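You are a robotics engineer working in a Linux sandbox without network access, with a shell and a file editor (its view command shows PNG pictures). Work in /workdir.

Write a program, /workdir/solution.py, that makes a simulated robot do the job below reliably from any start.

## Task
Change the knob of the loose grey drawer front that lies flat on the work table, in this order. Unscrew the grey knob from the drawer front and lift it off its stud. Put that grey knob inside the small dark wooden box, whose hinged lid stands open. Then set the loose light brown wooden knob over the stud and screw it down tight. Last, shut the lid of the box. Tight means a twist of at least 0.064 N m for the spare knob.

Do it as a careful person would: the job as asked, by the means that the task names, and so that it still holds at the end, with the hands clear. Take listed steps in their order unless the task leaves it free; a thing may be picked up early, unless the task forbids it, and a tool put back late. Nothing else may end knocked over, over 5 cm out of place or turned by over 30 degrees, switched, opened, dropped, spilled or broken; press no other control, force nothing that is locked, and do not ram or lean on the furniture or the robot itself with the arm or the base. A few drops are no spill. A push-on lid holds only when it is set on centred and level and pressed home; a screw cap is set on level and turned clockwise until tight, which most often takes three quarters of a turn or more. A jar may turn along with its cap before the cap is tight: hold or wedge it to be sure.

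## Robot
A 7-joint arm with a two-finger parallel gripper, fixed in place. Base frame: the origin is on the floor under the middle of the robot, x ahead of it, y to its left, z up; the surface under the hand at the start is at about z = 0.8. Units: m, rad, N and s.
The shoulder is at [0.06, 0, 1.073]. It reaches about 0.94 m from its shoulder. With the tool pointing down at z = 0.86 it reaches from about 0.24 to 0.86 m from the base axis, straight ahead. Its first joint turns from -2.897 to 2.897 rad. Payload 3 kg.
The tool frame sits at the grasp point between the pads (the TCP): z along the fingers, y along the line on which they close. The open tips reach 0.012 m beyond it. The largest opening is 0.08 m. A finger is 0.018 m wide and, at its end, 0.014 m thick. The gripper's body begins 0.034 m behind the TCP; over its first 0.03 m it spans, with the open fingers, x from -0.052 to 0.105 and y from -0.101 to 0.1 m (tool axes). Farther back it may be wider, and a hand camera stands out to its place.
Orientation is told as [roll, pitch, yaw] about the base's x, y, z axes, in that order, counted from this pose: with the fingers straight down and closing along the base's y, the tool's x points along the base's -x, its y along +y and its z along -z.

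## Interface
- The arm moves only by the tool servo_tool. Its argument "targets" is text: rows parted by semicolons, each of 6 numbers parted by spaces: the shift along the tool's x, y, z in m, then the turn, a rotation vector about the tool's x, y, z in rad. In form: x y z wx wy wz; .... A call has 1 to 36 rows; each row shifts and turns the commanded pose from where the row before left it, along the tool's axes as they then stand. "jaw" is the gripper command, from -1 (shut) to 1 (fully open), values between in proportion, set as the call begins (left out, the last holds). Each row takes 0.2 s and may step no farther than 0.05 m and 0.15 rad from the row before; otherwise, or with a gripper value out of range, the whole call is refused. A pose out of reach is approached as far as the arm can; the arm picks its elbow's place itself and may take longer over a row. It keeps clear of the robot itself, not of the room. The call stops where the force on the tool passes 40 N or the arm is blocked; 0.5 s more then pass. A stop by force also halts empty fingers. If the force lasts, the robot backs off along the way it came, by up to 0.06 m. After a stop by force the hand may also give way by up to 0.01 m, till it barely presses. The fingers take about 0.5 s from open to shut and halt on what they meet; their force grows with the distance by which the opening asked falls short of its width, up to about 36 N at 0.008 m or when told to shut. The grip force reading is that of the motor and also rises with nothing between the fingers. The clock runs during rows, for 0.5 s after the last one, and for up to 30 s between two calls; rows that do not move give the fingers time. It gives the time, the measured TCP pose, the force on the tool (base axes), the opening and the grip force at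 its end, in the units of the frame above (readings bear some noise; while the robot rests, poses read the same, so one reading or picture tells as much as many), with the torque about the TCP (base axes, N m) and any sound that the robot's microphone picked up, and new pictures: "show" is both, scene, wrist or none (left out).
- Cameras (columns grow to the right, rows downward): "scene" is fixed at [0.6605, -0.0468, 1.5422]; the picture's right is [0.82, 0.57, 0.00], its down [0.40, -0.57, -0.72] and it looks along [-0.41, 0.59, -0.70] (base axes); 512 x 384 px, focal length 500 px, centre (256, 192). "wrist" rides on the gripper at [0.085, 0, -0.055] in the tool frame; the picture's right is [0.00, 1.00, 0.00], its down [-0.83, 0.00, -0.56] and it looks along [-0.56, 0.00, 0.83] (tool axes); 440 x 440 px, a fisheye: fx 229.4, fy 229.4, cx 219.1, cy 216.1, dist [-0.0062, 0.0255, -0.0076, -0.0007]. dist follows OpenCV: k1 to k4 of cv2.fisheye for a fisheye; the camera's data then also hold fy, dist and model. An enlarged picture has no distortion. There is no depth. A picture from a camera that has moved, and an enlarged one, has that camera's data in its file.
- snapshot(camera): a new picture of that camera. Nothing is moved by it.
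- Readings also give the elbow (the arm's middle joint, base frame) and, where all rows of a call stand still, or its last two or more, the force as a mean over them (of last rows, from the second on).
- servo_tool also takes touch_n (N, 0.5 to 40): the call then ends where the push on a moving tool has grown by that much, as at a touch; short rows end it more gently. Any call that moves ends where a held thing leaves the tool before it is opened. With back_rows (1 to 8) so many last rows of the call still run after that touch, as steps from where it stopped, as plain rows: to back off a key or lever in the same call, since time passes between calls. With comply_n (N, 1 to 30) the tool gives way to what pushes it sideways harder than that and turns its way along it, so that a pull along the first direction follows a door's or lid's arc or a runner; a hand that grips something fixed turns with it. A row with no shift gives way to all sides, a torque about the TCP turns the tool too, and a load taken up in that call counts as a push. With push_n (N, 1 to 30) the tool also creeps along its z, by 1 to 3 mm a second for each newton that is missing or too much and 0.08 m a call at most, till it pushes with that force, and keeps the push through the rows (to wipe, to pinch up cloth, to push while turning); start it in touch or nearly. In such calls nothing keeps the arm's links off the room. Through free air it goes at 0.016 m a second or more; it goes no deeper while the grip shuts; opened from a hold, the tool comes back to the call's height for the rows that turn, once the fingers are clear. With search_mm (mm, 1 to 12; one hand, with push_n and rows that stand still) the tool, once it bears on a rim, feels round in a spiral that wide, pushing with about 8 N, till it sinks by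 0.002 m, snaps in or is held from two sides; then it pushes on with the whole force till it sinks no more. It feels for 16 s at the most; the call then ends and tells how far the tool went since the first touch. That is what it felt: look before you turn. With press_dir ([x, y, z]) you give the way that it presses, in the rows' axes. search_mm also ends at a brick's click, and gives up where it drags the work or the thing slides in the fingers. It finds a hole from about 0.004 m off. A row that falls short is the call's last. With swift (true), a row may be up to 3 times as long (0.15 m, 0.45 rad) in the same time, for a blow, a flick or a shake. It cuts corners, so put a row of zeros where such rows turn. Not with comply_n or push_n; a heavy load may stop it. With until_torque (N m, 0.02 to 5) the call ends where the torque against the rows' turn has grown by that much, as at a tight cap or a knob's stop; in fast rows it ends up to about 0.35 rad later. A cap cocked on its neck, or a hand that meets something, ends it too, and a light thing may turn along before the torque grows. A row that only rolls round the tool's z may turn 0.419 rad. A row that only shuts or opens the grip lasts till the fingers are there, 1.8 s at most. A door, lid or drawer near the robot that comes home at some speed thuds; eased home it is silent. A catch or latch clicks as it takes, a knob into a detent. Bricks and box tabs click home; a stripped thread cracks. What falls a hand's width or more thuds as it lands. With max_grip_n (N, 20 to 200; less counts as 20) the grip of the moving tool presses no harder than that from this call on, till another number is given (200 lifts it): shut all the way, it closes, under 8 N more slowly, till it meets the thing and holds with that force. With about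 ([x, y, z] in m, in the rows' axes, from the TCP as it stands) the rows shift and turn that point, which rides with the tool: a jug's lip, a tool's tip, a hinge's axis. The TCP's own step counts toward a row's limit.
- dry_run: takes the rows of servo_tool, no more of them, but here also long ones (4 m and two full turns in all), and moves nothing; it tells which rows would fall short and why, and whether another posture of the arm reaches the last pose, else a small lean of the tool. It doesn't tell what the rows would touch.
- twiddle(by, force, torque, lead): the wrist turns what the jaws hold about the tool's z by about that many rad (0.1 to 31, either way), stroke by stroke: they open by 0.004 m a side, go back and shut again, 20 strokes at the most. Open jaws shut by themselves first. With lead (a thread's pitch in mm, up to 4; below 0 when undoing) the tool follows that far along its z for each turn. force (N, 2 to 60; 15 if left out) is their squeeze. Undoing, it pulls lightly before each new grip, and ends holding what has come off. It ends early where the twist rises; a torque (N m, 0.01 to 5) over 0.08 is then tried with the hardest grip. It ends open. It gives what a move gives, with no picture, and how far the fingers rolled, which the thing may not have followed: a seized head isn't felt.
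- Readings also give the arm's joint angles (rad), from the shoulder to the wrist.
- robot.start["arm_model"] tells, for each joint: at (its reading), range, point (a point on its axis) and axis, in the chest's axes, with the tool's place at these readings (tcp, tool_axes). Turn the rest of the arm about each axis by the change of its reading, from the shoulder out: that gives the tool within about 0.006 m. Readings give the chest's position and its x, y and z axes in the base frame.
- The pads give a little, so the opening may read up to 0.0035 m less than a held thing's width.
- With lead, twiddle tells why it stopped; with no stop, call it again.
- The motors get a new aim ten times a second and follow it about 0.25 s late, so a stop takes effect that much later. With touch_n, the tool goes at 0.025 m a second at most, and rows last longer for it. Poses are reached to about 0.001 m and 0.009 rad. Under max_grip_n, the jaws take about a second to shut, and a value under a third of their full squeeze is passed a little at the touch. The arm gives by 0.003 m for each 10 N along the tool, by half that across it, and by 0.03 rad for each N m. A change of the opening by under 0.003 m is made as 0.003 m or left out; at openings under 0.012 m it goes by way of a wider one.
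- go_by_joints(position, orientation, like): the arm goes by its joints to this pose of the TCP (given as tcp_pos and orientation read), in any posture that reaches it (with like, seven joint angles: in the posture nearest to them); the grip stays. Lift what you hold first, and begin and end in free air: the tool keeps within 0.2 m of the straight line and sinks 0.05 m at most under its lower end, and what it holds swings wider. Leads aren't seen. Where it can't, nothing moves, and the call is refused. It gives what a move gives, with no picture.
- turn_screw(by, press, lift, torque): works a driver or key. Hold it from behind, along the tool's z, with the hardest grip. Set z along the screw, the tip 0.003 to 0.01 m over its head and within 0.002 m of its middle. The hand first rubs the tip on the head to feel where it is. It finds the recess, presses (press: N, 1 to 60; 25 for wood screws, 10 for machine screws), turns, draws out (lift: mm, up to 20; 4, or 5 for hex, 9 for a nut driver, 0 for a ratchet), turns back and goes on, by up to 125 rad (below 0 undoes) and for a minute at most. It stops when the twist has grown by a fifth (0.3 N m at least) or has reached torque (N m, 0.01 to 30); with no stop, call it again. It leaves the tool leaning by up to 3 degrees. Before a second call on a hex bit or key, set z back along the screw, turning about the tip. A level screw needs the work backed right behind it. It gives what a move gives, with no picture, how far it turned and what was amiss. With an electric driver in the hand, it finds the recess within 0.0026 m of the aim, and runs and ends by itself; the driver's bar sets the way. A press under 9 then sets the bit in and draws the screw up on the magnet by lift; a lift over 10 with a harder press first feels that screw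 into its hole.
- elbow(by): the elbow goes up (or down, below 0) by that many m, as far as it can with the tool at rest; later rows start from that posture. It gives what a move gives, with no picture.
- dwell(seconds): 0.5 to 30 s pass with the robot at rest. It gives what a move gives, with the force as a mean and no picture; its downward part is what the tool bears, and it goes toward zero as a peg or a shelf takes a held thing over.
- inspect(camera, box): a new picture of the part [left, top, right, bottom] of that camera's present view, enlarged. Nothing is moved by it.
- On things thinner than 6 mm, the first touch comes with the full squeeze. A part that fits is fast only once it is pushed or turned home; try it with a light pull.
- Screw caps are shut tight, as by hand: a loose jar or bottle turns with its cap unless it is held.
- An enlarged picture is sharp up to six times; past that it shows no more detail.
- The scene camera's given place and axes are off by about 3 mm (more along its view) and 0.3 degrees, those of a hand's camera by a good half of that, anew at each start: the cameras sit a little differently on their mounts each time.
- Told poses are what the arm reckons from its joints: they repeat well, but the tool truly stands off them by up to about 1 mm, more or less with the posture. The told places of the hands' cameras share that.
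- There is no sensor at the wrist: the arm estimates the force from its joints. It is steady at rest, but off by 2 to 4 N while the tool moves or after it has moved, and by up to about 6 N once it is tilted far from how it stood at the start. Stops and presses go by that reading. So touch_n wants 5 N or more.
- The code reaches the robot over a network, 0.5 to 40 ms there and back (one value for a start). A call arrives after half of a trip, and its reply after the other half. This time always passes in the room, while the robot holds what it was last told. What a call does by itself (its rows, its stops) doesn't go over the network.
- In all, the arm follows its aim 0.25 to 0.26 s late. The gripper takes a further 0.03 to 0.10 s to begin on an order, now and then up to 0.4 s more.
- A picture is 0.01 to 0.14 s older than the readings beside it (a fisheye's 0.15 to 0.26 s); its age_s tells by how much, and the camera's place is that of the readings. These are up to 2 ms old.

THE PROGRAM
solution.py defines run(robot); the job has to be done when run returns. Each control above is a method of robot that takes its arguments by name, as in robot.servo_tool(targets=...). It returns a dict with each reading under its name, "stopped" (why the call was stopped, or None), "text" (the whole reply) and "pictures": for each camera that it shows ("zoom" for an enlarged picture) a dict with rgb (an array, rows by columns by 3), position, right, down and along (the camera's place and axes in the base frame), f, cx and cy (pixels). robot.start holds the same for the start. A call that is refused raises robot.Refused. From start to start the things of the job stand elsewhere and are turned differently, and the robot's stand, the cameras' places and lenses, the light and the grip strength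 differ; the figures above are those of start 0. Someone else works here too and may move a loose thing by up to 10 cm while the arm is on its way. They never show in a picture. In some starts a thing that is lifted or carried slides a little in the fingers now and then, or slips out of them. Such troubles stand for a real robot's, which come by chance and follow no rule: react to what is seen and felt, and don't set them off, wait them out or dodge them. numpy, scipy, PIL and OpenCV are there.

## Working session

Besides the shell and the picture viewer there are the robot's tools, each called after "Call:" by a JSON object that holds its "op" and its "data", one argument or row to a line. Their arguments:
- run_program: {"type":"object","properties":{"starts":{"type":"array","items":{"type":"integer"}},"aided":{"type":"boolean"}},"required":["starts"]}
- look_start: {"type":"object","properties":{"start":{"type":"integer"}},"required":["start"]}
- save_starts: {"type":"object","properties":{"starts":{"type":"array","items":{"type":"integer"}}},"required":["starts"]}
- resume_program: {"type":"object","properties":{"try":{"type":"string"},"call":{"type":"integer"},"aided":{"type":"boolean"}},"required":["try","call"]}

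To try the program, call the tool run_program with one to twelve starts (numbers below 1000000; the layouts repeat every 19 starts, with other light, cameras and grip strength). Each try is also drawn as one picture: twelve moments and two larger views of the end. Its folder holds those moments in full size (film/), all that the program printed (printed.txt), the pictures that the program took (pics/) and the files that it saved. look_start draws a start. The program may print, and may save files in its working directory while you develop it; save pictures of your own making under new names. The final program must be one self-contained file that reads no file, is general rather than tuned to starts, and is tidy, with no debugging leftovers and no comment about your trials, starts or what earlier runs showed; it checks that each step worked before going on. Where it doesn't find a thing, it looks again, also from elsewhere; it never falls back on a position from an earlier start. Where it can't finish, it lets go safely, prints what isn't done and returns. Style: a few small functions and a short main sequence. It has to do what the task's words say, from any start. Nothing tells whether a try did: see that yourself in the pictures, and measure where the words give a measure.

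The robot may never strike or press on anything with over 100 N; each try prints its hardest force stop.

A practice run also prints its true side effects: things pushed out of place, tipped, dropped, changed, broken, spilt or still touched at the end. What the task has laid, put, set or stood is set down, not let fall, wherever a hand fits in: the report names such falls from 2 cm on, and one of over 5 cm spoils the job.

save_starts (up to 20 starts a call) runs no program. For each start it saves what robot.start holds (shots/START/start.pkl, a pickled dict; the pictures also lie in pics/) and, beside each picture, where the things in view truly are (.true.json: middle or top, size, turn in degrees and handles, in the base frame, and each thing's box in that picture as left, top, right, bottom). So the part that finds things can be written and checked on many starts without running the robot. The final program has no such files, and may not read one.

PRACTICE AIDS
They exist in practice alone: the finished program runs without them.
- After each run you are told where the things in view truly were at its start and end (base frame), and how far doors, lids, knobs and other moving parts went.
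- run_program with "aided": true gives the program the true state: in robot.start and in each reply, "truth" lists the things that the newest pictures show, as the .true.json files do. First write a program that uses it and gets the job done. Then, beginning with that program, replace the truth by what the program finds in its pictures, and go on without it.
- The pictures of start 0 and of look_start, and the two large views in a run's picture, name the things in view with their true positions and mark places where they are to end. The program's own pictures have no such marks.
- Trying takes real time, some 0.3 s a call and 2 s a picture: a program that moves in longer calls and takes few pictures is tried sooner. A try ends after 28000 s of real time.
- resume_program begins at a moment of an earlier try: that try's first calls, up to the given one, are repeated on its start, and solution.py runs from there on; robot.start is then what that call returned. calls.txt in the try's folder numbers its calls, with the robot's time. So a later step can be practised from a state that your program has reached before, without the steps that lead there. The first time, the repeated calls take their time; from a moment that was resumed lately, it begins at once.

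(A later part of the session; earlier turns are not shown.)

```bash
cd /workdir && sed -n 330,760p solution.py
```

```text
def refine(pic, shape, pose, steps):
    """Fit the outline to the picture's edges, moving the pose by up to each of the steps."""
    (middle, radius), rng = extent(shape), np.random.default_rng(0)
    view = crop(pic, pose.apply(middle), 1.2 * radius + np.abs(steps[:, :3]).max(), radius / 90)
    for scale in (1, 0.4, 0.15):
        rate = edge_votes(view, shape, pose, steps * scale)
        mixes = rng.uniform(-1, 1, (3000, len(steps)))
        for _ in range(6):
            mixes = mixes[np.argsort(-rate(mixes))[:30]]
            brood = mixes + mixes.std(0) * rng.normal(0, 0.5, (20, *mixes.shape))
            mixes = np.vstack([mixes, *brood.clip(-1, 1)])
        pose = pose.nudged(scale * mixes[0] @ steps)
    return pose


def fit(pic, thing, poses, steps):
    """The poses at which the thing is seen once they have been refined, the best first."""
    poses = [refine(pic, thing.shape, pose, steps) for pose in poses]
    matches = best([(agreement(pic, thing, pose), pose) for pose in poses], len(poses))
    return [pose for score, pose in matches if score > thing.least]


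def sightings(pic, thing, spots, reach=0.065, depth=0.0):
    """The poses at which a picture seems to show the thing near the spots, the best first."""
    rough = best([match for spot in spots
                  for match in best(candidates(pic, thing, spot, reach), 3)], 12)
    shift = 0.07 * extent(thing.shape)[1] + 0.0007
    steps = np.vstack([np.diag([shift, shift, 0, 0, 0, 0.12 * (len(thing.stances) > 1)]),
                       np.r_[depth * unit(spots[0] - pic['position']), 0, 0, 0]])
    return fit(pic, thing, [pose for _, pose in rough], steps[steps.any(1)])


def locate(pic, thing, spot, **limits):
    """The pose at which a picture shows the thing near a spot, or None."""
    return next(iter(sightings(pic, thing, [spot], **limits)), None)


def ground(centre, radius, step=0.1):
    """Spots on the table around a place, within the arm's range."""
    ticks = np.arange(-(radius // step), radius // step + 1) * step
    spots = lattice(centre[0] + ticks, centre[1] + ticks, [TABLE])
    return spots[np.abs(norm((spots - SHOULDER)[:, :2], axis=1) - 0.58) < 0.38]


def bare(pic, centre):
    """1 where a picture shows dull ground like the table's, 0 on what is bright or colourful."""
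    table = sample(pic['tones'], project(pic, ground(centre, 0.3, 0.01)[None]))[0]
    light, warmth, tint = (blur(pic['tones'], 0.7) - np.nanmedian(table, 0)).transpose(2, 0, 1)
    mask = np.float32((light < 0.6) & (np.abs(warmth + 0.07) < 0.38) & (np.abs(tint) < 0.17))
    mask = cv2.erode(cv2.dilate(mask, np.ones((3, 3))), np.ones((5, 5)))
    return np.where(np.isnan(light), light, mask)


def clutter(pics, centre):
    """Points above the table through which none of the pictures shows bare ground."""
    ticks = np.arange(-0.45, 0.45, 0.01)
    points = lattice(centre[0] + ticks, centre[1] + ticks, TABLE + np.arange(0.04, 0.3, 0.015))
    points = points.reshape(len(ticks), -1, 3)
    views = [sample(bare(pic, centre), project(pic, points)) for pic in pics]
    taken = (np.nansum(views, 0) < 0.9) & (np.isfinite(views).sum(0) > 1)
    taken &= norm((points - SHOULDER)[..., :2], axis=2) > 0.5
    lumps = ndimage.label(taken.reshape(len(ticks), len(ticks), -1))[0].reshape(taken.shape)
    return points[taken & (np.bincount(lumps.ravel())[lumps] > 60)]


# Keeping clear. A setting of the hand is x, y, z, its yaw and its tip about x and y.

# Blocks as low corner, high corner and rounding. In tool axes: the gripper's body in two parts,
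# the camera's bracket, the flange and the fingers. The wrist has axes of its own.
HAND = [((-0.03, -0.102, -0.105), (0.03, 0.102, -0.034), 0),
        ((-0.03, -0.085, -0.15), (0.03, 0.085, -0.105), 0),
        ((-0.052, -0.02, -0.1), (0.105, 0.02, -0.036), 0),
        ((0, 0, -0.2), (0, 0, -0.15), 0.046),
        ((-0.002, -0.037, -0.034), (0.002, 0.037, 0.004), 0.008)]
WRIST = (-0.05, -0.08, 0), (0.04, 0, 0), 0.052
TO_CAMERA = np.array([0.6, 0, -0.8])    # from a thing over which the hand hovers
CORNERS = np.vstack([lattice(*zip(low, high)) for low, high, _ in HAND[:3]])
BOX_TOP = np.vstack([lattice(np.linspace(-0.05, 0.05, 11), np.linspace(-0.075, 0.075, 16), [RIM]),
                     on_lid(lattice(np.linspace(0, 0.1, 11), np.linspace(-0.075, 0.075, 16),
                                    (0, 0.012)), LID_OPEN), *BOX.shape[2:]])
FRONT_TOP = lattice(np.linspace(-0.14, 0.14, 15), np.linspace(-0.07, 0.07, 8), [PANEL - TABLE])
OBSTACLES = [(BOX, BOX_TOP, 0.03), (FRONT, FRONT_TOP, 0.008), (SPARE, KNOB[2][::3], 0.005)]


def tool_at(setting):
    """The tool's pose: fingers down and camera opposite the yaw's heading, then tipped."""
    return Pose(setting[:3], rotation([*setting[4:], 0]) @ turned(setting[3], np.pi))


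def setting_of(tool, near):
    """The setting for a pose of the tool, with the yaw closest to near."""
    tip = np.cross(tool.axes[:, 2], UP) / np.sinc(np.arccos(min(-tool.axes[2, 2], 1)) / np.pi)
    return np.r_[tool.place, wrap(direction(-rotation(-tip) @ tool.axes[:, 0]), near), tip[:2]]


def leaning(place, yaw, lean=0.0):
    """A setting whose fingers lean towards the yaw's heading."""
    return np.r_[place, yaw, lean * heading(yaw - np.pi / 2)[:2]]


def backed(setting, distance):
    return np.r_[tool_at(setting).apply(-distance * UP), setting[3:]]


def raised(setting, height):
    """Backed up to a height, and further if the hand leans so far that its body hangs lower."""
    lean = norm(setting[4:])
    lowest = setting[2] - max(0, 0.107 * np.sin(lean) - 0.046 * np.cos(lean))
    return backed(setting, max(0, height - lowest) / np.cos(lean))


def lifts(setting, height):
    """Two ways up to a height: back along the fingers, or straight up while righting the hand."""
    return raised(setting, height), raised(leaning(setting[:3], setting[3]), height)


def easy_yaw(place):
    """The yaw that leaves the last joint in the middle of its range."""
    return direction(place - SHOULDER) + 0.85


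def attitudes(place):
    """Settings at a place, each with a small cost for how far it winds up the last joint."""
    return [(0.02 * turn ** 2, leaning(place, easy_yaw(place) + turn, lean))
            for turn, lean in lattice(np.linspace(-2.5, 2.5, 51), np.linspace(-0.8, 0.8, 17))]


def at_box(box, point):
    """A setting at a point in box coordinates, with the hand's back towards the lid."""
    return leaning(box.apply(point), wrap(direction(-box.axes[:, 0]), easy_yaw(box.place)))


def between(*stations, pace=0.035):
    """Settings along straight legs, close enough to each other to be rows."""
    way = []
    for start, goal in zip(stations, stations[1:]):
        count = max(norm((goal - start)[:3]) / pace, norm((goal - start)[3:]) / 0.125)
        way.extend(np.linspace(start, goal, int(count) + 2) if count else [])
    return way or [stations[-1]]


def wrist(tool):
    along = tool.axes[:, 2]
    flange = tool.place - 0.207 * along
    side = unit(np.cross(along, flange - SHOULDER))
    out = np.cross(side, along)
    return Pose(flange - 0.088 * out, np.array([out, side, along]).T)


def distances(points, low, high, rounding):
    beyond = np.maximum(low - points, points - high)
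    return norm(beyond.clip(0), axis=1) + beyond.max(1).clip(None, 0) - rounding


def gap(tool, points, count=1):
    """The mean distance between the hand and so many of the points that are nearest to it."""
    points = points[np.abs(points - tool.apply(-0.1 * UP)).max(1) < 0.25]
    gaps = np.min([distances(wrist(tool).local(points), *WRIST),
                   *(distances(tool.local(points), *block) for block in HAND)], axis=0)
    return np.sort(np.r_[gaps, np.ones(count)])[:count].mean()


# The robot

def row(start, goal):
    step = start.inverse().then(goal)
    return np.r_[step.place, Rotation.from_matrix(step.axes).as_rotvec()]


class Hand:
    def __init__(self, robot):
        self.robot, self.state = robot, robot.start
        self.carrying, self.stuck = False, False

    @property
    def pose(self):
        axes = Rotation.from_euler('xyz', self.state['orientation']).as_matrix() @ turned(0, np.pi)
        return Pose(np.array(self.state['tcp_pos']), axes)

    @property
    def setting(self):
        bearing = direction(self.pose.place - SHOULDER)
        return setting_of(self.pose, bearing - self.state['joint angles'][6])

    @property
    def holding(self):
        return self.carrying and self.state['gripper_width'] > 0.012

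    def run(self, rows, **options):
        """Run rows; True if they ended early at a touch or twist that the options watch for."""
        text = ';'.join(' '.join(f'{value:.5f}' for value in values) for values in rows)
        self.state = self.robot.servo_tool(targets=text, **options)
        stopped = self.state['stopped']
        if stopped and 'asked' not in stopped:
            raise Mishap(stopped)
        return bool(stopped)

    def follow(self, way, **options):
        """Pass through settings, or as far as a touch that the options watch for."""
        for first in range(0, len(way), 35):
            poses = [self.pose, *map(tool_at, way[first:first + 35])]
            if self.run([*map(row, poses, poses[1:]), STILL], **options):
                return
            if norm(row(self.pose, poses[-1]) / np.repeat([0.02, 0.15], 3)) > 1:
                self.stuck = True
                raise Mishap('the arm fell short')

    def move(self, goal, pace=0.02):
        self.follow(between(self.setting, goal, pace=pace))

    def feel(self, goal):
        """Move slowly and stop at a touch; tells how far short of the goal that was."""
        self.follow(between(self.setting, goal, pace=0.004), touch_n=7)
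        return norm(goal[:3] - self.pose.place)

    def creep(self, goal):
        if self.feel(goal) > 0.004:
            raise Mishap('the hand met something')

    def rise(self, height):
        self.run([np.r_[height / 2 * self.pose.axes[2], 0, 0, 0]] * 2 + [STILL])

    def roll(self, angle, pace=0.4, **options):
        """Turn clockwise, as seen from above."""
        count = int(abs(angle) / pace) + 1
        return self.run([np.r_[np.zeros(5), angle / count]] * count, **options)

    def open(self, width=0.056):
        self.carrying = False
        self.run([STILL], jaw=width / 0.04 - 1)

    def grip(self, force=20):
        self.run([STILL], jaw=-1, max_grip_n=force)
        if not 0.012 < self.state['gripper_width'] < 0.045:
            raise Mishap('the fingers missed their hold')

    def back_off(self):
        """Let go of all but a knob that is being carried, and draw back."""
        self.run([STILL] * 3)
        if not self.holding:
            self.open()
        with suppress(Mishap):
            self.move(raised(self.setting, 0.9))
        if self.stuck:
            self.unwind()

    def unwind(self):
        """Rise as far as the arm will go, and return by the joints to the first posture."""
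        with suppress(Mishap):
            self.move(np.r_[at_height(self.pose.place, 1.15), self.setting[3:]])
        home, self.stuck = self.robot.start, False
        self.state = self.robot.go_by_joints(
            position=home['tcp_pos'], orientation=home['orientation'], like=home['joint angles'])


class Cell:
    """What is known about the table: it finds things and keeps the hand clear of them."""

    def __init__(self, robot):
        self.robot, self.hand = robot, Hand(robot)
        self.known, self.clutter = {}, np.zeros((0, 3))
        self.bias = np.zeros(3)         # of the hand camera's told place, in tool axes
        self.gap = 0.0                  # between the drawer front and the knob on its stud
        self.survey = []                # the overview pictures from before the work
        self.front_yaw = 0.0            # how the drawer front lay then
        self.tried = []                 # places where a knob was sought in vain
        self.searches = 0               # of the whole table, in vain
        self.blocked = []               # grasps at which something was in the way
        self.lots = np.random.default_rng(0)
        self.held = None                # the pose of a fetched knob, in tool axes
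        self.lens, self.mount = robot.start['pictures']['wrist'], self.hand.pose

    def look(self, camera='wrist', box=None):
        if box:
            pic = self.robot.inspect(camera=camera, box=box)['pictures']['zoom']
        else:
            pic = self.robot.snapshot(camera=camera)['pictures'][camera]
        shift = self.hand.pose.axes @ self.bias * (camera == 'wrist')
        return dict(pic, tones=tones(pic), position=np.array(pic['position']) - shift)

    def zoom(self, place, radius):
        place = self.mount.apply(self.hand.pose.local(place))
        half = max(37, self.lens['f'] * radius / norm(place - self.lens['position']))
        middle = project(self.lens, place).clip(half, len(self.lens['rgb']) - half)
        return self.look(box=[int(edge) for edge in (*(middle - half), *(middle + half))])

    def look_from(self, station):
        self.go(station)
        return dict(self.look(), station=station)

    def overviews(self, bearings):
        """Pictures from high above: of the near part of the table, then of its far part."""
        for radius, lean, order in (0.62, 0, 1), (0.77, -0.4, -1):
            for bearing in bearings[::order]:
                place = at_height(SHOULDER + radius * heading(bearing), 1.25)
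                yield self.look_from(leaning(place, bearing + np.pi, lean))

    def views(self, centre):
        """Pictures in which to seek a thing, each with the spots at which to seek it."""
        yield self.look(), ground(centre, 0.21)
        yield self.look('scene'), ground(centre, 0.9)
        for pic in self.overviews(direction(centre - SHOULDER) + np.array([0, -0.4, 0.4])):
            yield pic, ground(centre, 0.6)

    def find(self, thing, views=()):
        """Look where the thing was, then all over the scene, then from other places."""
        last = self.known.get(thing.name, self.hand.pose)
        for pic, spots in chain(views, self.views(last.place)):
            for pose in sightings(pic, thing, spots):
                self.known[thing.name] = pose
                return pose
        raise Mishap(f'the {thing.name} is not to be seen')

    def risk(self, setting):
        """Zero with room to spare, 2 when things get tight and 20 when the hand may touch."""
        tool = tool_at(setting)
        want = [(0.03 - gap(tool, self.clutter, 4)) / 0.02,
                (TABLE + 0.015 - tool.apply(CORNERS)[:, 2].min()) / 0.008,
                (abs(norm(wrist(tool).place - SHOULDER) - 0.448) - 0.258) / 0.008,
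                (abs(setting[3] - easy_yaw(tool.place)) - 2.68) / 0.06]
        for thing, top, margin in OBSTACLES:
            if thing.name in self.known:
                want.append(2 - 2 * gap(tool, self.known[thing.name].apply(top)) / margin)
        want = np.maximum(want, 0)
        return (want ** 2 + want ** 4).sum()

    def safest(self, options):
        """Of the options, given as (cost, settings), the settings with the least cost and risk.

        Near ties are drawn by lot, so that a second attempt sees things from another side.
        """
        least, choice = np.inf, None
        options = [(cost + self.lots.uniform(0, 0.025), way) for cost, way in options]
        for cost, way in sorted(options, key=lambda option: option[0]):
            if cost >= least:
                break
            risks = map(self.risk, np.roll(way, 1, 0))
            risks = list(takewhile(lambda risk: cost + risk < least, risks))
            if len(risks) == len(way) and cost + max(risks) + np.mean(risks) < least:
                least, choice = cost + max(risks) + np.mean(risks), way
        return choice

    def go(self, goal):
        """Back off, cross over low, if need be by a detour, and come in to the goal."""
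        start, options, pace = self.hand.setting, [], 0.02 if self.hand.holding else 0.035
        across = np.r_[heading(direction(goal - start) + np.pi / 2), 0, 0, 0]
        for height, aside in lattice(np.arange(0.895, 1.2, 0.03), np.linspace(-0.24, 0.24, 7)):
            for up, down in product(lifts(start, height), lifts(goal, height)):
                out, back = up + aside * across, down + aside * across
                for corner in out, np.r_[out[:3], back[3:]], np.r_[back[:3], out[3:]]:
                    way = between(start, up, out, corner, back, down, goal, pace=pace)
                    options.append((height + 0.03 * pace * len(way) + 0.2 * abs(aside), way))
        way = self.safest(options)
        if max(map(self.risk, way)) > max(self.risk(start), self.risk(goal)) + 12:
            raise Mishap('there is no safe way')
        self.hand.follow(way)
        self.hand.move(goal)


# At the stud

def over_stud(cell, height):
    return at_height(cell.known[FRONT.name].place, height)


def sweep(cell):
    """The least and the greatest yaw of the widest stroke that there is room for."""
    place = over_stud(cell, PANEL + STEM)
    way = cell.safest([(0.05 * abs(middle) - 0.3 * half,
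                        [leaning(place, easy_yaw(place) + middle + turn)
                         for turn in np.linspace(-half, half, 25)])
                       for half in (2.1, 1.05, 0.5)
                       for middle in np.linspace(-1, 1, 13) * (2.7 - half)])
    return way[0][3], way[-1][3]


def bare_stud(cell, stud=STUD):
    """The tip of the stud, or None if it is not to be seen from where the hand is."""
    tip = over_stud(cell, STUD_TIP)
    seen = locate(cell.zoom(tip, 0.025), stud, tip, reach=0.014)
    return seen.place if seen else None


def front_view(cell, yaw):
    """Go to where the drawer front is in full view, and find it afresh."""
    cell.go(leaning(over_stud(cell, 1.04), yaw))
    cell.find(FRONT)


def stud_is_bare(cell, yaw):
    front_view(cell, yaw)
    cell.go(leaning(over_stud(cell, 0.905), yaw))
    return bare_stud(cell) is not None


def stroke(cell, start, end, **options):
    """Take a fresh grip on the knob on the stud and turn it; True if its torque ended that."""
    hand = cell.hand
    hand.open()
    hand.roll(hand.setting[3] - start)
    hand.move(leaning(over_stud(cell, PANEL + STEM + cell.gap), start))
    hand.grip()
    hand.rise(-PRESS)
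    stopped = hand.roll(start - end, **options)
    cell.gap = np.clip(cell.gap - LEAD * (start - hand.setting[3]), 0, THREAD)
    return stopped


def on_thread(cell):
    """Raise the knob a little, and put it back unless it is seen to leave the drawer front."""
    hand, start = cell.hand, cell.hand.setting
    hand.rise(PRESS)
    before = cell.look()
    across = np.arange(-0.012, 0.013, 0.002)
    knob = start[:3] + lattice(across, across, np.arange(-0.02, 0.009, 0.002))
    face = cell.known[FRONT.name].apply(
        lattice(np.arange(-0.14, 0.14, 0.002), np.arange(-0.076, 0.077, 0.001), [PANEL - TABLE]))
    pixels = project(before, face) - (before['cx'], before['cy'])
    face = face[(pixels[:, 1] < 10) & (norm(pixels, axis=1) < 0.94 * before['f'])]  # in full view
    hand.rise(LIFT)
    after = cell.look()
    front_came, knob_came = (came_along(before, after, points) for points in (face, knob))
    if front_came > 0.2:
        hand.rise(-LIFT)
    elif front_came < -0.2 and knob_came > 0.4:
        hand.rise(LIFT)
    else:
        hand.feel(start)
        hand.open()
        raise Mishap('the knob has slid in the fingers')
```

```bash
cd /workdir && sed -n 760,1205p solution.py
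```

```text
        raise Mishap('the knob has slid in the fingers')
    return front_came > 0


def twist(cell, angle):
    """The torque that the knob stands against a slow turn from a fresh grip.

    The reading drifts while the arm moves, so it is taken from its drop as the fingers let go.
    """
    hand = cell.hand
    hand.open()
    hand.move(leaning(over_stud(cell, PANEL + STEM + cell.gap), hand.setting[3]))
    hand.grip(30)
    hand.roll(angle, pace=0.02)
    torque = hand.state['torque'][2]
    hand.open()
    return torque - hand.state['torque'][2]


def is_tight(cell):
    """Whether the knob stands two twists in a row, since a single reading can be far off.

    A stopped stroke recoils, so the first twist may do no more than make up for that.
    """
    firm = 2.5 * TIGHT
    return any(twist(cell, 0.13) > firm for _ in range(2)) and twist(cell, 0.07) > firm


def turn_front(cell, start, end):
    """Lift the drawer front by its knob, turn it and set it down."""
    hand = cell.hand
    cell.go(leaning(over_stud(cell, 0.905), start))
    hand.creep(leaning(over_stud(cell, PANEL + STEM), start))
    hand.grip(30)
    hand.rise(LIFT)
    hand.roll(start - end, pace=0.08)
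    hand.feel(leaning(over_stud(cell, PANEL + STEM), end))
    hand.open()


# At the box

BOX_VIEW = (-0.07, 0, 0.25)     # where the hand looks into the box from, in its coordinates


def box_view(cell):
    """Go to where the open box is in full view and find it afresh; follow it if it has moved."""
    for _ in range(2):
        cell.go(at_box(cell.known[BOX.name], BOX_VIEW))
        box = cell.find(BOX)
        if norm(box.local(cell.hand.pose.place) - BOX_VIEW) < 0.02:
            break
    return box


def bring_to_box(cell):
    """Carry the knob low to the box's opening, but look from above if the box has been moved."""
    box = cell.known[BOX.name]
    seen = locate(cell.look('scene'), BOX, box.place, reach=0.11)
    if not seen or norm(seen.place - box.place) < 0.02:
        cell.go(at_box(box, (0.03, 0, 0.135)))
        body = BOX._replace(shape=BOX.shape[:1], least=0.45, stances=[Pose(np.zeros(3), box.axes)])
        if box := locate(cell.look(), body, box.place, reach=0.01):
            return box
    box = box_view(cell)
    cell.go(at_box(box, (0.03, 0, 0.135)))
    return box


def lies_in_box(cell):
    box = box_view(cell)
    return locate(cell.zoom(box.place, 0.09), OLD_IN_BOX, box.place + 0.008 * UP, reach=0.05)


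def lid_is_shut(cell):
    """Whether the lid's brass tab lies at the front of the box."""
    box = cell.known[BOX.name]
    cell.go(at_box(box, BOX_VIEW))
    tab = TAB._replace(stances=[Pose(np.zeros(3), box.axes)])
    return locate(cell.look(), tab, box.apply(on_lid((0.1075, 0, 0.005), 0)), reach=0.01)


# Loose knobs

def knob_sightings(cell, thing):
    """Go over the survey's stations again and give the poses at which a knob may lie.

    The grey knob hardly stands out: on the drawer front it takes a nearer view, and elsewhere
    it is sought where something has changed since the survey.
    """
    if thing is OLD:
        front_view(cell, sweep(cell)[0])
    elif thing.name in cell.known:
        yield cell.known.pop(thing.name)
    front = cell.known[FRONT.name]
    panel = front.apply(lattice((-0.09, 0, 0.09), (-0.03, 0.03), [PANEL - TABLE]))
    if thing is OLD:
        yield from sightings(cell.zoom(front.place, 0.17), OLD_ON_FRONT, panel)
    for before in cell.survey[1:] + cell.survey[:1]:
        pic = cell.look_from(before['station'])
        if thing is OLD:
            spots = newcomers(pic, before, ground(front.place, 0.9, 0.01))
            yield from [knob for spot in spots for _, knob in knobs_near(cell, OLD, spot)[:1]]
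        else:
            yield from sightings(pic, thing, np.vstack([ground(front.place, 0.8), panel]))


def level_at(cell, place):
    """The point on the drawer front or on the table that lies under a place."""
    inset = ((0.142, 0.075) - np.abs(cell.known[FRONT.name].local(place)[:2])).min()
    return at_height(place, PANEL if inset > 0.022 else LEDGE if inset > 0 else TABLE)


def ground_under(knob):
    return knob.apply(np.vstack(KNOB))[:, 2].min()


def hold_on(knob):
    """Where to grasp a knob: by its head, with the fingertips clear of the ground."""
    return at_height(knob.place, max(knob.place[2] + 0.001, ground_under(knob) + 0.019))


def best_grasp(cell, knob, viewed=()):
    """A grasp across the knob's axis, and as nearly along it as there is room for.

    It keeps the hand camera away from the sides from which the knob has been viewed already.
    """
    options, sides = [], [tool_at(grasp).axes @ TO_CAMERA for grasp in viewed]
    for cost, setting in attitudes(hold_on(knob)):
        axes = tool_at(setting).axes
        axis = knob.axes[:, 2] @ axes
        cost += min(30 * axis[1] ** 2, 1.5) + 0.5 * tilt_of(-axis) + 0.15 * tilt_of(-axis) ** 3
        cost += 4 * sum(max(0, 0.7 - tilt_of(axes @ TO_CAMERA, side)) for side in sides)
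        cost += 4 * sum(norm((setting - other) * (20, 20, 20, 1, 2, 2)) < 0.7
                        for other in cell.blocked)
        options.append((cost, [setting, backed(setting, 0.06)]))
    return cell.safest(options)[0]


def knobs_near(cell, thing, place):
    """The knob's matches in a close view of a place, as (score, pose), the best first."""
    pic, level = cell.zoom(place, 0.055), level_at(cell, place)
    if thing is OLD and level[2] > TABLE:
        thing = OLD_ON_FRONT
    knobs = [knob for stances in (STANDING, *TOPPLED)
             for knob in sightings(pic, thing._replace(stances=stances), [level], reach=0.025)
             if thing is SPARE or agreement(pic, SPARE, knob) < 0.38]
    return best([(agreement(pic, thing, knob), knob) for knob in knobs], len(knobs))


def mismatch(knob, other):
    return norm(knob.place - other.place) / 0.02 + tilt_of(knob.axes[:, 2], other.axes[:, 2])


def close_look(cell, thing, knob):
    """View a sighting from one side after another until a pose is borne out, or give None.

    From a single side, and most of all end on, different stances look much alike. So each
    match gains by what speaks for a like pose in the earlier views.
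    """
    viewed, rated, rating = [], [], 0
    while len(viewed) < (4 if rated else 2):
        viewed.append(best_grasp(cell, knob, viewed))
        if cell.risk(viewed[-1]) > 30:
            break
        cell.go(backed(viewed[-1], 0.06))
        guess = knob
        rated += [(score + max([0, *(gain - mismatch(pose, other) for gain, other in rated)]), pose)
                  for score, pose in knobs_near(cell, thing, knob.place)]
        rating, knob = best([*rated, (0, guess)], 1)[0]
        if knob is not guess and mismatch(knob, guess) < 0.5:
            return knob
    return knob if rating > thing.least + 0.15 else None


def fetch(cell, thing):
    """Pick up a loose knob, trying the sightings in turn until a close look bears one out."""
    hand = cell.hand
    for sighting in knob_sightings(cell, thing):
        if sum(norm((sighting.place - place)[:2]) < 0.03 for place in cell.tried) < 2:
            cell.tried.append(sighting.place)
            if knob := close_look(cell, thing, sighting):
                break
    else:
        cell.tried, cell.searches = [], cell.searches + 1
        raise Mishap(f'the {thing.name} is not to be seen')
    grasp = best_grasp(cell, knob)
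    if cell.risk(grasp) > 30:
        raise Mishap(f'there is no room to grasp the {thing.name}')
    cell.go(backed(grasp, 0.06))
    hand.move(backed(grasp, 0.04))
    if hand.feel(grasp) > 0.007:
        cell.blocked.append(grasp)
        raise Mishap('the hand met something')
    hand.grip(30)
    hand.carrying, cell.held = True, hand.pose.inverse().then(knob)
    cell.tried, cell.blocked, cell.searches = [], [], 0
    hand.move(backed(grasp, 0.05), pace=0.012)


def set_aside(cell):
    """Put the knob in the hand down on the drawer front, as upright as there is room for."""
    hand, options = cell.hand, []
    for spot in cell.known[FRONT.name].apply(lattice((-0.07, 0.07), [0], [PANEL - TABLE])):
        for cost, setting in attitudes(spot):
            knob = tool_at(setting).then(cell.held)
            setting[:3] += spot - at_height(knob.place, ground_under(knob))
            options.append((cost + 2 * tilt_of(knob.axes[:, 2]),
                            [setting + np.r_[0.04 * UP, 0, 0, 0], setting, backed(setting, 0.06)]))
    hover, down, _ = cell.safest(options)
    cell.go(hover)
    hand.feel(down - np.r_[0.02 * UP, 0, 0, 0])
    hand.open()
    cell.known[SPARE.name] = hand.pose.then(cell.held)
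    hand.move(backed(hand.setting, 0.06))


def touching_foot(cell):
    """Measure the pose of the spare knob's foot while it bears on the stud's tip."""
    tool = cell.hand.pose
    head = tool.then(cell.held)
    pic = cell.zoom(head.place, 0.045)
    far_rim = project(pic, head.place + 0.012 * np.array(pic['down']))
    pic['tones'][int(far_rim[1]):] = np.nan     # it fades into the ground
    guess = Pose(at_height(head.apply(-STEM * UP), STUD_TIP), head.axes)
    starts = [guess.nudged(np.r_[0, 0, 0, tip * tool.axes[:, 1]]) for tip in (-0.15, 0, 0.15)]
    steps = np.diag([0.004, 0.004, 0, 0.12, 0.12, 0])[[0, 1, 3, 4]]
    for foot in fit(pic, HELD, starts, steps):
        cell.held = tool.inverse().then(Pose(foot.apply(STEM * UP), foot.axes))
        return foot
    raise Mishap('the wooden knob has slid in the fingers')


def upright(held, foot, spin):
    """The setting that holds the knob upright with its foot at a place."""
    axis = -held.axes[:, 2]
    level = Pose(held.place, rotation(np.cross(UP, axis) / np.sinc(tilt_of(axis) / np.pi)))
    return setting_of(Pose(foot + STEM * UP, turned(spin, np.pi)).then(level.inverse()), spin)


# The job

def survey(cell):
    """Find the things, and map whatever else stands on the table."""
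    scene = cell.look('scene')
    everywhere = [(scene, ground(cell.hand.pose.place, 0.9))]
    front, box = (cell.find(thing, everywhere).place for thing in (FRONT, BOX))
    first = direction(front - SHOULDER)
    apart = wrap(direction(box - SHOULDER) - first)
    cell.hand.open()
    cell.survey = pics = list(cell.overviews(first + apart * np.array([-0.4, 0.2, 0.8, 1.4])))
    cell.clutter = clutter([scene, *pics], (front + box) / 2)
    cell.front_yaw = direction(cell.find(FRONT, [(pics[1], ground(front, 0.21))]).axes[:, 0])
    cell.find(BOX, [(pics[2], ground(box, 0.21))])
    cell.find(SPARE, [(pic, ground(front, 0.45)) for pic in pics[1:]])


def unscrew(cell):
    """Turn the old knob until it lifts off alone."""
    hand = cell.hand
    low, high = sweep(cell)
    if stud_is_bare(cell, low):
        return
    hand.creep(leaning(over_stud(cell, PANEL + STEM + cell.gap), low))
    hand.grip()
    hand.rise(-PRESS)
    for _ in range(int(150 / (high - low))):
        if cell.gap > 0.85 * THREAD and not on_thread(cell):
            hand.carrying, cell.held = True, Pose(np.zeros(3), turned(0, np.pi))
            return
        stroke(cell, low, high)
    raise Mishap('the grey knob turns without end')


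def retrieve(cell):
    """Pick up the old knob after a slip: it may have fallen back on its stud, or anywhere else."""
    try:
        unscrew(cell)
    except Mishap:
        cell.hand.back_off()
    if not cell.hand.holding:
        fetch(cell, OLD)


def stow(cell):
    """Set the old knob down in the box."""
    hand = cell.hand
    if not hand.holding:
        if lies_in_box(cell):
            return
        retrieve(cell)
    box = bring_to_box(cell)
    hand.move(at_box(box, (0.013, 0, 0.135)))
    if hand.feel(at_box(box, (0.013, 0, 0.0435))) > 0.015:
        raise Mishap('the hand met something')
    hand.open(0.05)
    hand.move(at_box(box, (0.013, 0, 0.25)))
    if not lies_in_box(cell):
        raise Mishap('the grey knob is not in the box')


def calibrate(cell):
    """Learn how the hand camera sits on its mount by viewing the stud from four places."""
    hand, terms, seen = cell.hand, [], []
    if not stud_is_bare(cell, cell.lots.uniform(*sweep(cell))):
        raise Mishap('the stud is not bare')
    hover = over_stud(cell, 0.885)
    tours = [(0.01 * abs(turn), [leaning(hover + aside * heading(yaw), yaw)
                                 for yaw in easy_yaw(hover) + turn + np.array([1.2, -1.2])
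                                 for aside in (0, 0.06)]) for turn in np.linspace(-1.5, 1.5, 11)]
    for setting in cell.safest(tours):
        cell.go(setting)
        tip = bare_stud(cell, SHADED_STUD)
        if tip is None:
            raise Mishap('the stud is not to be seen')
        ray = tip - hand.pose.apply(cell.mount.local(cell.lens['position']))
        terms.extend(np.c_[np.eye(2), np.c_[np.eye(2), -ray[:2] / ray[2]] @ hand.pose.axes])
        seen.extend(tip[:2])
    solved = np.linalg.lstsq(terms, seen, rcond=None)[0]
    if np.abs(terms @ solved - seen).max() > 0.0012:
        raise Mishap('the views of the stud disagree')
    cell.bias += solved[2:]


def set_on_stud(cell, spin):
    """Lower the spare knob until it bears centred and upright on the stud; gives the stud's tip."""
    hand = cell.hand
    cell.go(upright(cell.held, over_stud(cell, STUD_TIP + 0.025), spin))
    tip = bare_stud(cell)
    if tip is None:
        front_view(cell, spin)
        raise Mishap('the stud is not where it was')
    for height in 0.012, 0.003, 0.003, 0.003:
        hand.move(upright(cell.held, tip + height * UP, spin), pace=0.008)
        if hand.feel(upright(cell.held, tip - 0.006 * UP, spin)) < 0.002:
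            raise Mishap('the wooden knob missed the stud')
        foot = touching_foot(cell)
        if norm(foot.place - tip) < 0.001 and tilt_of(foot.axes[:, 2]) < 0.045:
            break
    return tip


def start_thread(cell):
    """Set the spare knob on the stud and turn it until the thread has caught."""
    hand = cell.hand
    fetch(cell, SPARE)
    if tilt_of(cell.held.axes[:, 2], -UP) > 0.35:
        raise Mishap('the wooden knob has to be stood up first')
    tip, turn = over_stud(cell, STUD_TIP), np.linspace(0, -2, 19)
    spins = easy_yaw(tip) + np.linspace(-0.6, 2.6, 17)
    spin = cell.safest([(0.02 * (spin - spins[8]) ** 2,
                         [upright(cell.held, tip, yaw) for yaw in spin + turn])
                        for spin in spins])[0][3]
    tip = set_on_stud(cell, spin)
    hand.follow([upright(cell.held, tip - 0.002 * UP, yaw) for yaw in spin + turn])
    if not on_thread(cell):
        raise Mishap('the thread did not catch')
    hand.open()
    hand.move(backed(hand.setting, 0.04))


def knob_on_stud(cell, yaw):
    """Hover over the stud and measure the spare knob on it; False if it is not there."""
    cell.go(leaning(over_stud(cell, 0.905), yaw))
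    foot = over_stud(cell, PANEL + 0.005)
    knob = locate(cell.zoom(foot + STEM * UP, 0.045), SPARE._replace(stances=STANDING), foot,
                  reach=0.016, depth=0.013)
    if knob:
        cell.known[FRONT.name] = cell.known[FRONT.name]._replace(place=at_height(knob.place, TABLE))
        cell.gap = knob.place[2] - PANEL - STEM
    return knob is not None


def screw_on(cell):
    """Screw the spare knob down until it stands a twist well over the one that is asked for."""
    hand = cell.hand
    if hand.holding:
        set_aside(cell)
    low, high = sweep(cell)
    if stud_is_bare(cell, high) or not knob_on_stud(cell, high):
        start_thread(cell)
        low, high = sweep(cell)
        if not knob_on_stud(cell, high):
            raise Mishap('the wooden knob is not on the stud')
    hand.creep(leaning(over_stud(cell, PANEL + STEM + cell.gap), high))
    if not any(stroke(cell, high, low, pace=0.18, until_torque=0.18) and is_tight(cell)
               for _ in range(int(300 / (high - low)))):
        raise Mishap('the wooden knob turns without end')
    front_view(cell, low)
    if not knob_on_stud(cell, low) or cell.gap > 0.0012:
        raise Mishap('the wooden knob is not down on the drawer front')
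    turn = wrap(2 * (cell.front_yaw - direction(cell.known[FRONT.name].axes[:, 0])), 2.2) / 2
    if abs(turn) > 0.3:
        turn_front(cell, *np.clip((low + high + np.array([-turn, turn])) / 2, low, high))
        raise Mishap('the drawer front had turned along with the knob')


def shut_lid(cell):
    """Take the lid by its tab, with the fingers clear of its edge, and ease it down."""
    if lid_is_shut(cell):
        return
    if not lies_in_box(cell):
        stow(cell)
    hand, box = cell.hand, cell.known[BOX.name]
    arc = [at_box(box, on_lid((0.112, 0, 0.0065), angle) + (0.0025, 0, 0.006))
           for angle in np.radians(np.r_[np.linspace(100, 10, 24), np.linspace(10, -1, 34)])]
    cell.go(backed(arc[0], 0.04))
    hand.creep(arc[0])
    hand.grip()
    hand.follow(arc[:24])
    hand.follow(arc[24:], touch_n=6)
    hand.open()
    hand.move(raised(hand.setting, 1.05))
    if not lid_is_shut(cell):
        raise Mishap('the lid is still open')


def attempt(cell, step):
    """Do a step, backing off and starting over after each mishap; True if it got done."""
    for _ in range(ATTEMPTS):
        try:
            step(cell)
            return True
        except (Mishap, cell.robot.Refused) as mishap:
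            print(f'{step.__name__}: {mishap}')
            with suppress(Mishap, cell.robot.Refused):
                cell.hand.back_off()
        if cell.searches >= SEARCHES:
            break
    return False


def let_go(cell):
    if cell.hand.holding:
        set_aside(cell)
    cell.hand.back_off()


def run(robot):
    cell = Cell(robot)
    steps = [survey, unscrew, stow, calibrate, screw_on, shut_lid]
    while steps and attempt(cell, steps[0]):
        steps.pop(0)
    if steps:
        attempt(cell, let_go)
        print('Not done:', ', '.join(step.__name__ for step in steps))
```

```bash
cd /workdir && cat dev/mp.py && head -3 runs/051_start809/calls.txt | cut -c1-400 && grep -n "" runs/051_start809/calls.txt | sed -n 200,290p | cut -c1-60,61-260 | awk '{print substr($0,1,230)}'
```

```text
import sys,glob
from PIL import Image, ImageDraw
run=sys.argv[1]; ids=sys.argv[2:]; S=320; C=5
fs=[glob.glob(f'/workdir/runs/{run}/pics/{int(i):03d}_*.png')[0] for i in ids]
W=Image.new('RGB',(S*C,S*((len(fs)+C-1)//C)))
for i,f in enumerate(fs):
    im=Image.open(f).convert('RGB').resize((S,S),Image.LANCZOS).point(lambda v:int(255*(v/255)**.7)); ImageDraw.Draw(im).text((3,3),f.split('/')[-1],fill=(255,255,0)); W.paste(im,(S*(i%C),S*(i//C)))
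W.save('/tmp/a.png')
1 0.0 s snapshot
2 14.6 s servo_tool
3 22.4 s servo_tool
200:200 355.1 s servo_tool
201:201 360.4 s servo_tool
202:202 361.5 s servo_tool
203:203 361.6 s snapshot
204:204 363.5 s inspect
205:205 367.0 s servo_tool
206:206 368.1 s servo_tool
207:207 368.2 s snapshot
208:208 372.5 s servo_tool
209:209 373.6 s servo_tool
210:210 373.6 s inspect
211:211 375.7 s servo_tool
212:212 376.8 s servo_tool
213:213 376.9 s snapshot
214:214 379.0 s inspect
215:215 384.2 s servo_tool
216:216 385.4 s servo_tool
217:217 385.4 s inspect
218:218 393.5 s servo_tool
219:219 394.6 s servo_tool
220:220 394.6 s inspect
221:221 401.1 s servo_tool
222:222 402.2 s servo_tool
223:223 402.2 s inspect
224:224 410.7 s servo_tool
225:225 411.8 s servo_tool
226:226 411.9 s inspect
227:227 418.3 s servo_tool
228:228 419.4 s servo_tool
229:229 419.5 s inspect
230:230 425.6 s servo_tool
231:231 426.7 s servo_tool
232:232 427.9 s servo_tool
233:233 431.0 s servo_tool
234:234 431.9 s servo_tool
235:235 433.9 s servo_tool
236:236 433.9 s snapshot
237:237 438.3 s servo_tool
238:238 439.4 s servo_tool
239:239 439.5 s snapshot
240:240 440.6 s servo_tool
241:241 444.9 s servo_tool
242:242 446.1 s servo_tool
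243:243 447.4 s servo_tool
244:244 447.4 s snapshot
245:245 472.3 s servo_tool
246:246 473.4 s servo_tool
247:247 473.5 s snapshot
248:248 474.6 s servo_tool
249:249 479.2 s servo_tool
250:250 480.3 s servo_tool
251:251 481.7 s servo_tool
252:252 481.7 s snapshot
253:253 504.9 s servo_tool
254:254 506.0 s servo_tool
255:255 506.1 s snapshot
256:256 507.2 s servo_tool
257:257 511.7 s servo_tool
258:258 512.8 s servo_tool
259:259 514.2 s servo_tool
260:260 514.2 s snapshot
261:261 536.5 s servo_tool
262:262 537.6 s servo_tool
263:263 537.6 s snapshot
264:264 538.8 s servo_tool
265:265 543.3 s servo_tool
266:266 544.4 s servo_tool
267:267 545.8 s servo_tool
268:268 545.8 s snapshot
269:269 568.8 s servo_tool
270:270 569.9 s servo_tool
271:271 570.0 s snapshot
272:272 571.2 s servo_tool
273:273 575.6 s servo_tool
274:274 576.7 s servo_tool
275:275 578.1 s servo_tool
276:276 578.1 s snapshot
277:277 599.9 s servo_tool
278:278 601.0 s servo_tool
279:279 601.0 s snapshot
280:280 602.2 s servo_tool
281:281 606.6 s servo_tool
282:282 607.8 s servo_tool
283:283 609.1 s servo_tool
284:284 609.1 s snapshot
285:285 630.3 s servo_tool
286:286 631.4 s servo_tool
287:287 631.5 s snapshot
288:288 632.6 s servo_tool
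289:289 637.1 s servo_tool
290:290 638.2 s servo_tool
```

```bash
cd /workdir && ls runs/051_start809/pics | grep png | tr '\n' ' '; echo; ls runs/051_start802/pics | grep png | tr '\n' ' '
```

```text
000_scene.png 000_wrist.png 001_scene.png 008_wrist.png 012_wrist.png 015_wrist.png 019_wrist.png 022_wrist.png 026_wrist.png 030_wrist.png 033_wrist.png 038_wrist.png 042_zoom.png 189_wrist.png 192_wrist.png 201_wrist.png 203_wrist.png 213_wrist.png 215_wrist.png 225_wrist.png 227_wrist.png 229_scene.png 236_wrist.png 237_zoom.png 241_wrist.png 244_zoom.png 247_wrist.png 248_zoom.png 251_zoom.png 255_zoom.png 258_zoom.png 261_zoom.png 265_zoom.png 272_scene.png 275_wrist.png 280_scene.png 284_wrist.png 289_scene.png 292_wrist.png 298_scene.png 301_wrist.png 307_scene.png 310_wrist.png 316_scene.png 319_wrist.png 325_scene.png 328_wrist.png 333_scene.png 336_wrist.png 341_scene.png 344_wrist.png 349_scene.png 352_wrist.png 357_scene.png 360_wrist.png 365_scene.png 368_wrist.png 373_scene.png 376_wrist.png 383_wrist.png 384_zoom.png 389_wrist.png 392_zoom.png 395_zoom.png 398_zoom.png 401_zoom.png 404_zoom.png 407_wrist.png 410_zoom.png 414_zoom.png 423_zoom.png 426_zoom.png 429_zoom.png 432_wrist.png 434_wrist.png 440_zoom.png 673_wrist.png 676_zoom.png 679_wrist.png 682_wrist.png 683_zoom.png 694_wrist.png 
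000_scene.png 000_wrist.png 001_scene.png 008_wrist.png 012_wrist.png 015_wrist.png 019_wrist.png 022_wrist.png 026_wrist.png 030_wrist.png 033_wrist.png 038_wrist.png 042_zoom.png 189_wrist.png 191_wrist.png 201_wrist.png 203_wrist.png 212_wrist.png 215_zoom.png 220_wrist.png 222_wrist.png 232_wrist.png 234_wrist.png 244_wrist.png 246_wrist.png 248_scene.png 255_wrist.png 256_zoom.png 260_wrist.png 263_zoom.png 266_wrist.png 267_zoom.png 270_zoom.png 274_zoom.png 277_wrist.png 278_zoom.png 279_zoom.png 280_zoom.png 283_wrist.png 284_zoom.png 285_zoom.png 286_zoom.png 289_wrist.png 290_zoom.png 291_zoom.png 292_zoom.png 296_wrist.png 297_zoom.png 298_zoom.png 299_zoom.png 302_wrist.png 303_zoom.png 304_zoom.png 305_zoom.png 308_wrist.png 309_zoom.png 310_zoom.png 311_zoom.png 314_wrist.png 315_zoom.png 316_zoom.png 317_zoom.png 320_wrist.png 321_zoom.png 322_zoom.png 324_zoom.png 331_wrist.png 332_zoom.png 335_wrist.png 339_zoom.png 342_wrist.png 343_zoom.png 346_zoom.png 349_zoom.png 353_wrist.png 354_zoom.png 355_zoom.png 356_zoom.png 359_wrist.png 360_zoom.png 361_zoom.png 362_zoom.png 365_wrist.png 366_zoom.png 367_zoom.png 368_zoom.png 371_wrist.png 372_zoom.png 373_zoom.png 374_zoom.png 377_wrist.png 378_zoom.png 379_zoom.png 380_zoom.png 383_wrist.png 384_zoom.png 385_zoom.png 386_zoom.png 390_wrist.png 391_zoom.png 392_zoom.png 393_zoom.png 396_wrist.png 397_zoom.png 398_zoom.png 399_zoom.png 406_wrist.png 407_zoom.png 411_wrist.png 414_zoom.png 417_wrist.png 418_zoom.png 421_zoom.png 424_zoom.png 428_zoom.png 431_zoom.png 434_wrist.png 435_zoom.png 436_zoom.png 437_zoom.png 440_wrist.png 441_zoom.png 442_zoom.png 443_zoom.png 446_wrist.png 447_zoom.png 448_zoom.png 449_zoom.png 452_wrist.png 453_zoom.png 454_zoom.png 455_zoom.png 459_wrist.png 460_zoom.png 461_zoom.png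 462_zoom.png 465_wrist.png 466_zoom.png 467_zoom.png 468_zoom.png 471_wrist.png 472_zoom.png 473_zoom.png 474_zoom.png 477_wrist.png 478_zoom.png 479_zoom.png 480_zoom.png 487_wrist.png 488_zoom.png 492_wrist.png 495_zoom.png 498_wrist.png 499_zoom.png 502_zoom.png 505_zoom.png 508_wrist.png 509_zoom.png 510_zoom.png 511_zoom.png 515_wrist.png 516_zoom.png 517_zoom.png 518_zoom.png 521_wrist.png 522_zoom.png 523_zoom.png 524_zoom.png 527_wrist.png 528_zoom.png 529_zoom.png 530_zoom.png 533_wrist.png 534_zoom.png 535_zoom.png 536_zoom.png 539_wrist.png 540_zoom.png 541_zoom.png 542_zoom.png 545_wrist.png 546_zoom.png 547_zoom.png 548_zoom.png 551_wrist.png 552_zoom.png 553_zoom.png 554_zoom.png 562_wrist.png 563_zoom.png 566_wrist.png 569_zoom.png 572_wrist.png 573_zoom.png 576_zoom.png 579_zoom.png 583_zoom.png 586_zoom.png 589_wrist.png 590_zoom.png 591_zoom.png 592_zoom.png 595_wrist.png 596_zoom.png 597_zoom.png 598_zoom.png 601_wrist.png 602_zoom.png 603_zoom.png 604_zoom.png 607_wrist.png 608_zoom.png 609_zoom.png 610_zoom.png 613_wrist.png 614_zoom.png 615_zoom.png 616_zoom.png 619_wrist.png 620_zoom.png 621_zoom.png 623_zoom.png 626_wrist.png 627_zoom.png 628_zoom.png 629_zoom.png 632_wrist.png 633_zoom.png 634_zoom.png 635_zoom.png 
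```

```bash
cd /workdir && python3 dev/mp.py 051_start809 229 236 237 244 248 251 255 258 261 265 272 275 284 292 368 376 383 384 && cp /tmp/a.png /tmp/b.png && python3 dev/mp.py 051_start802 246 248 255 260 263 266 267 270 274 277 278 279 280 283 284 285 286 289 290 291
```

```text
(no output)
```

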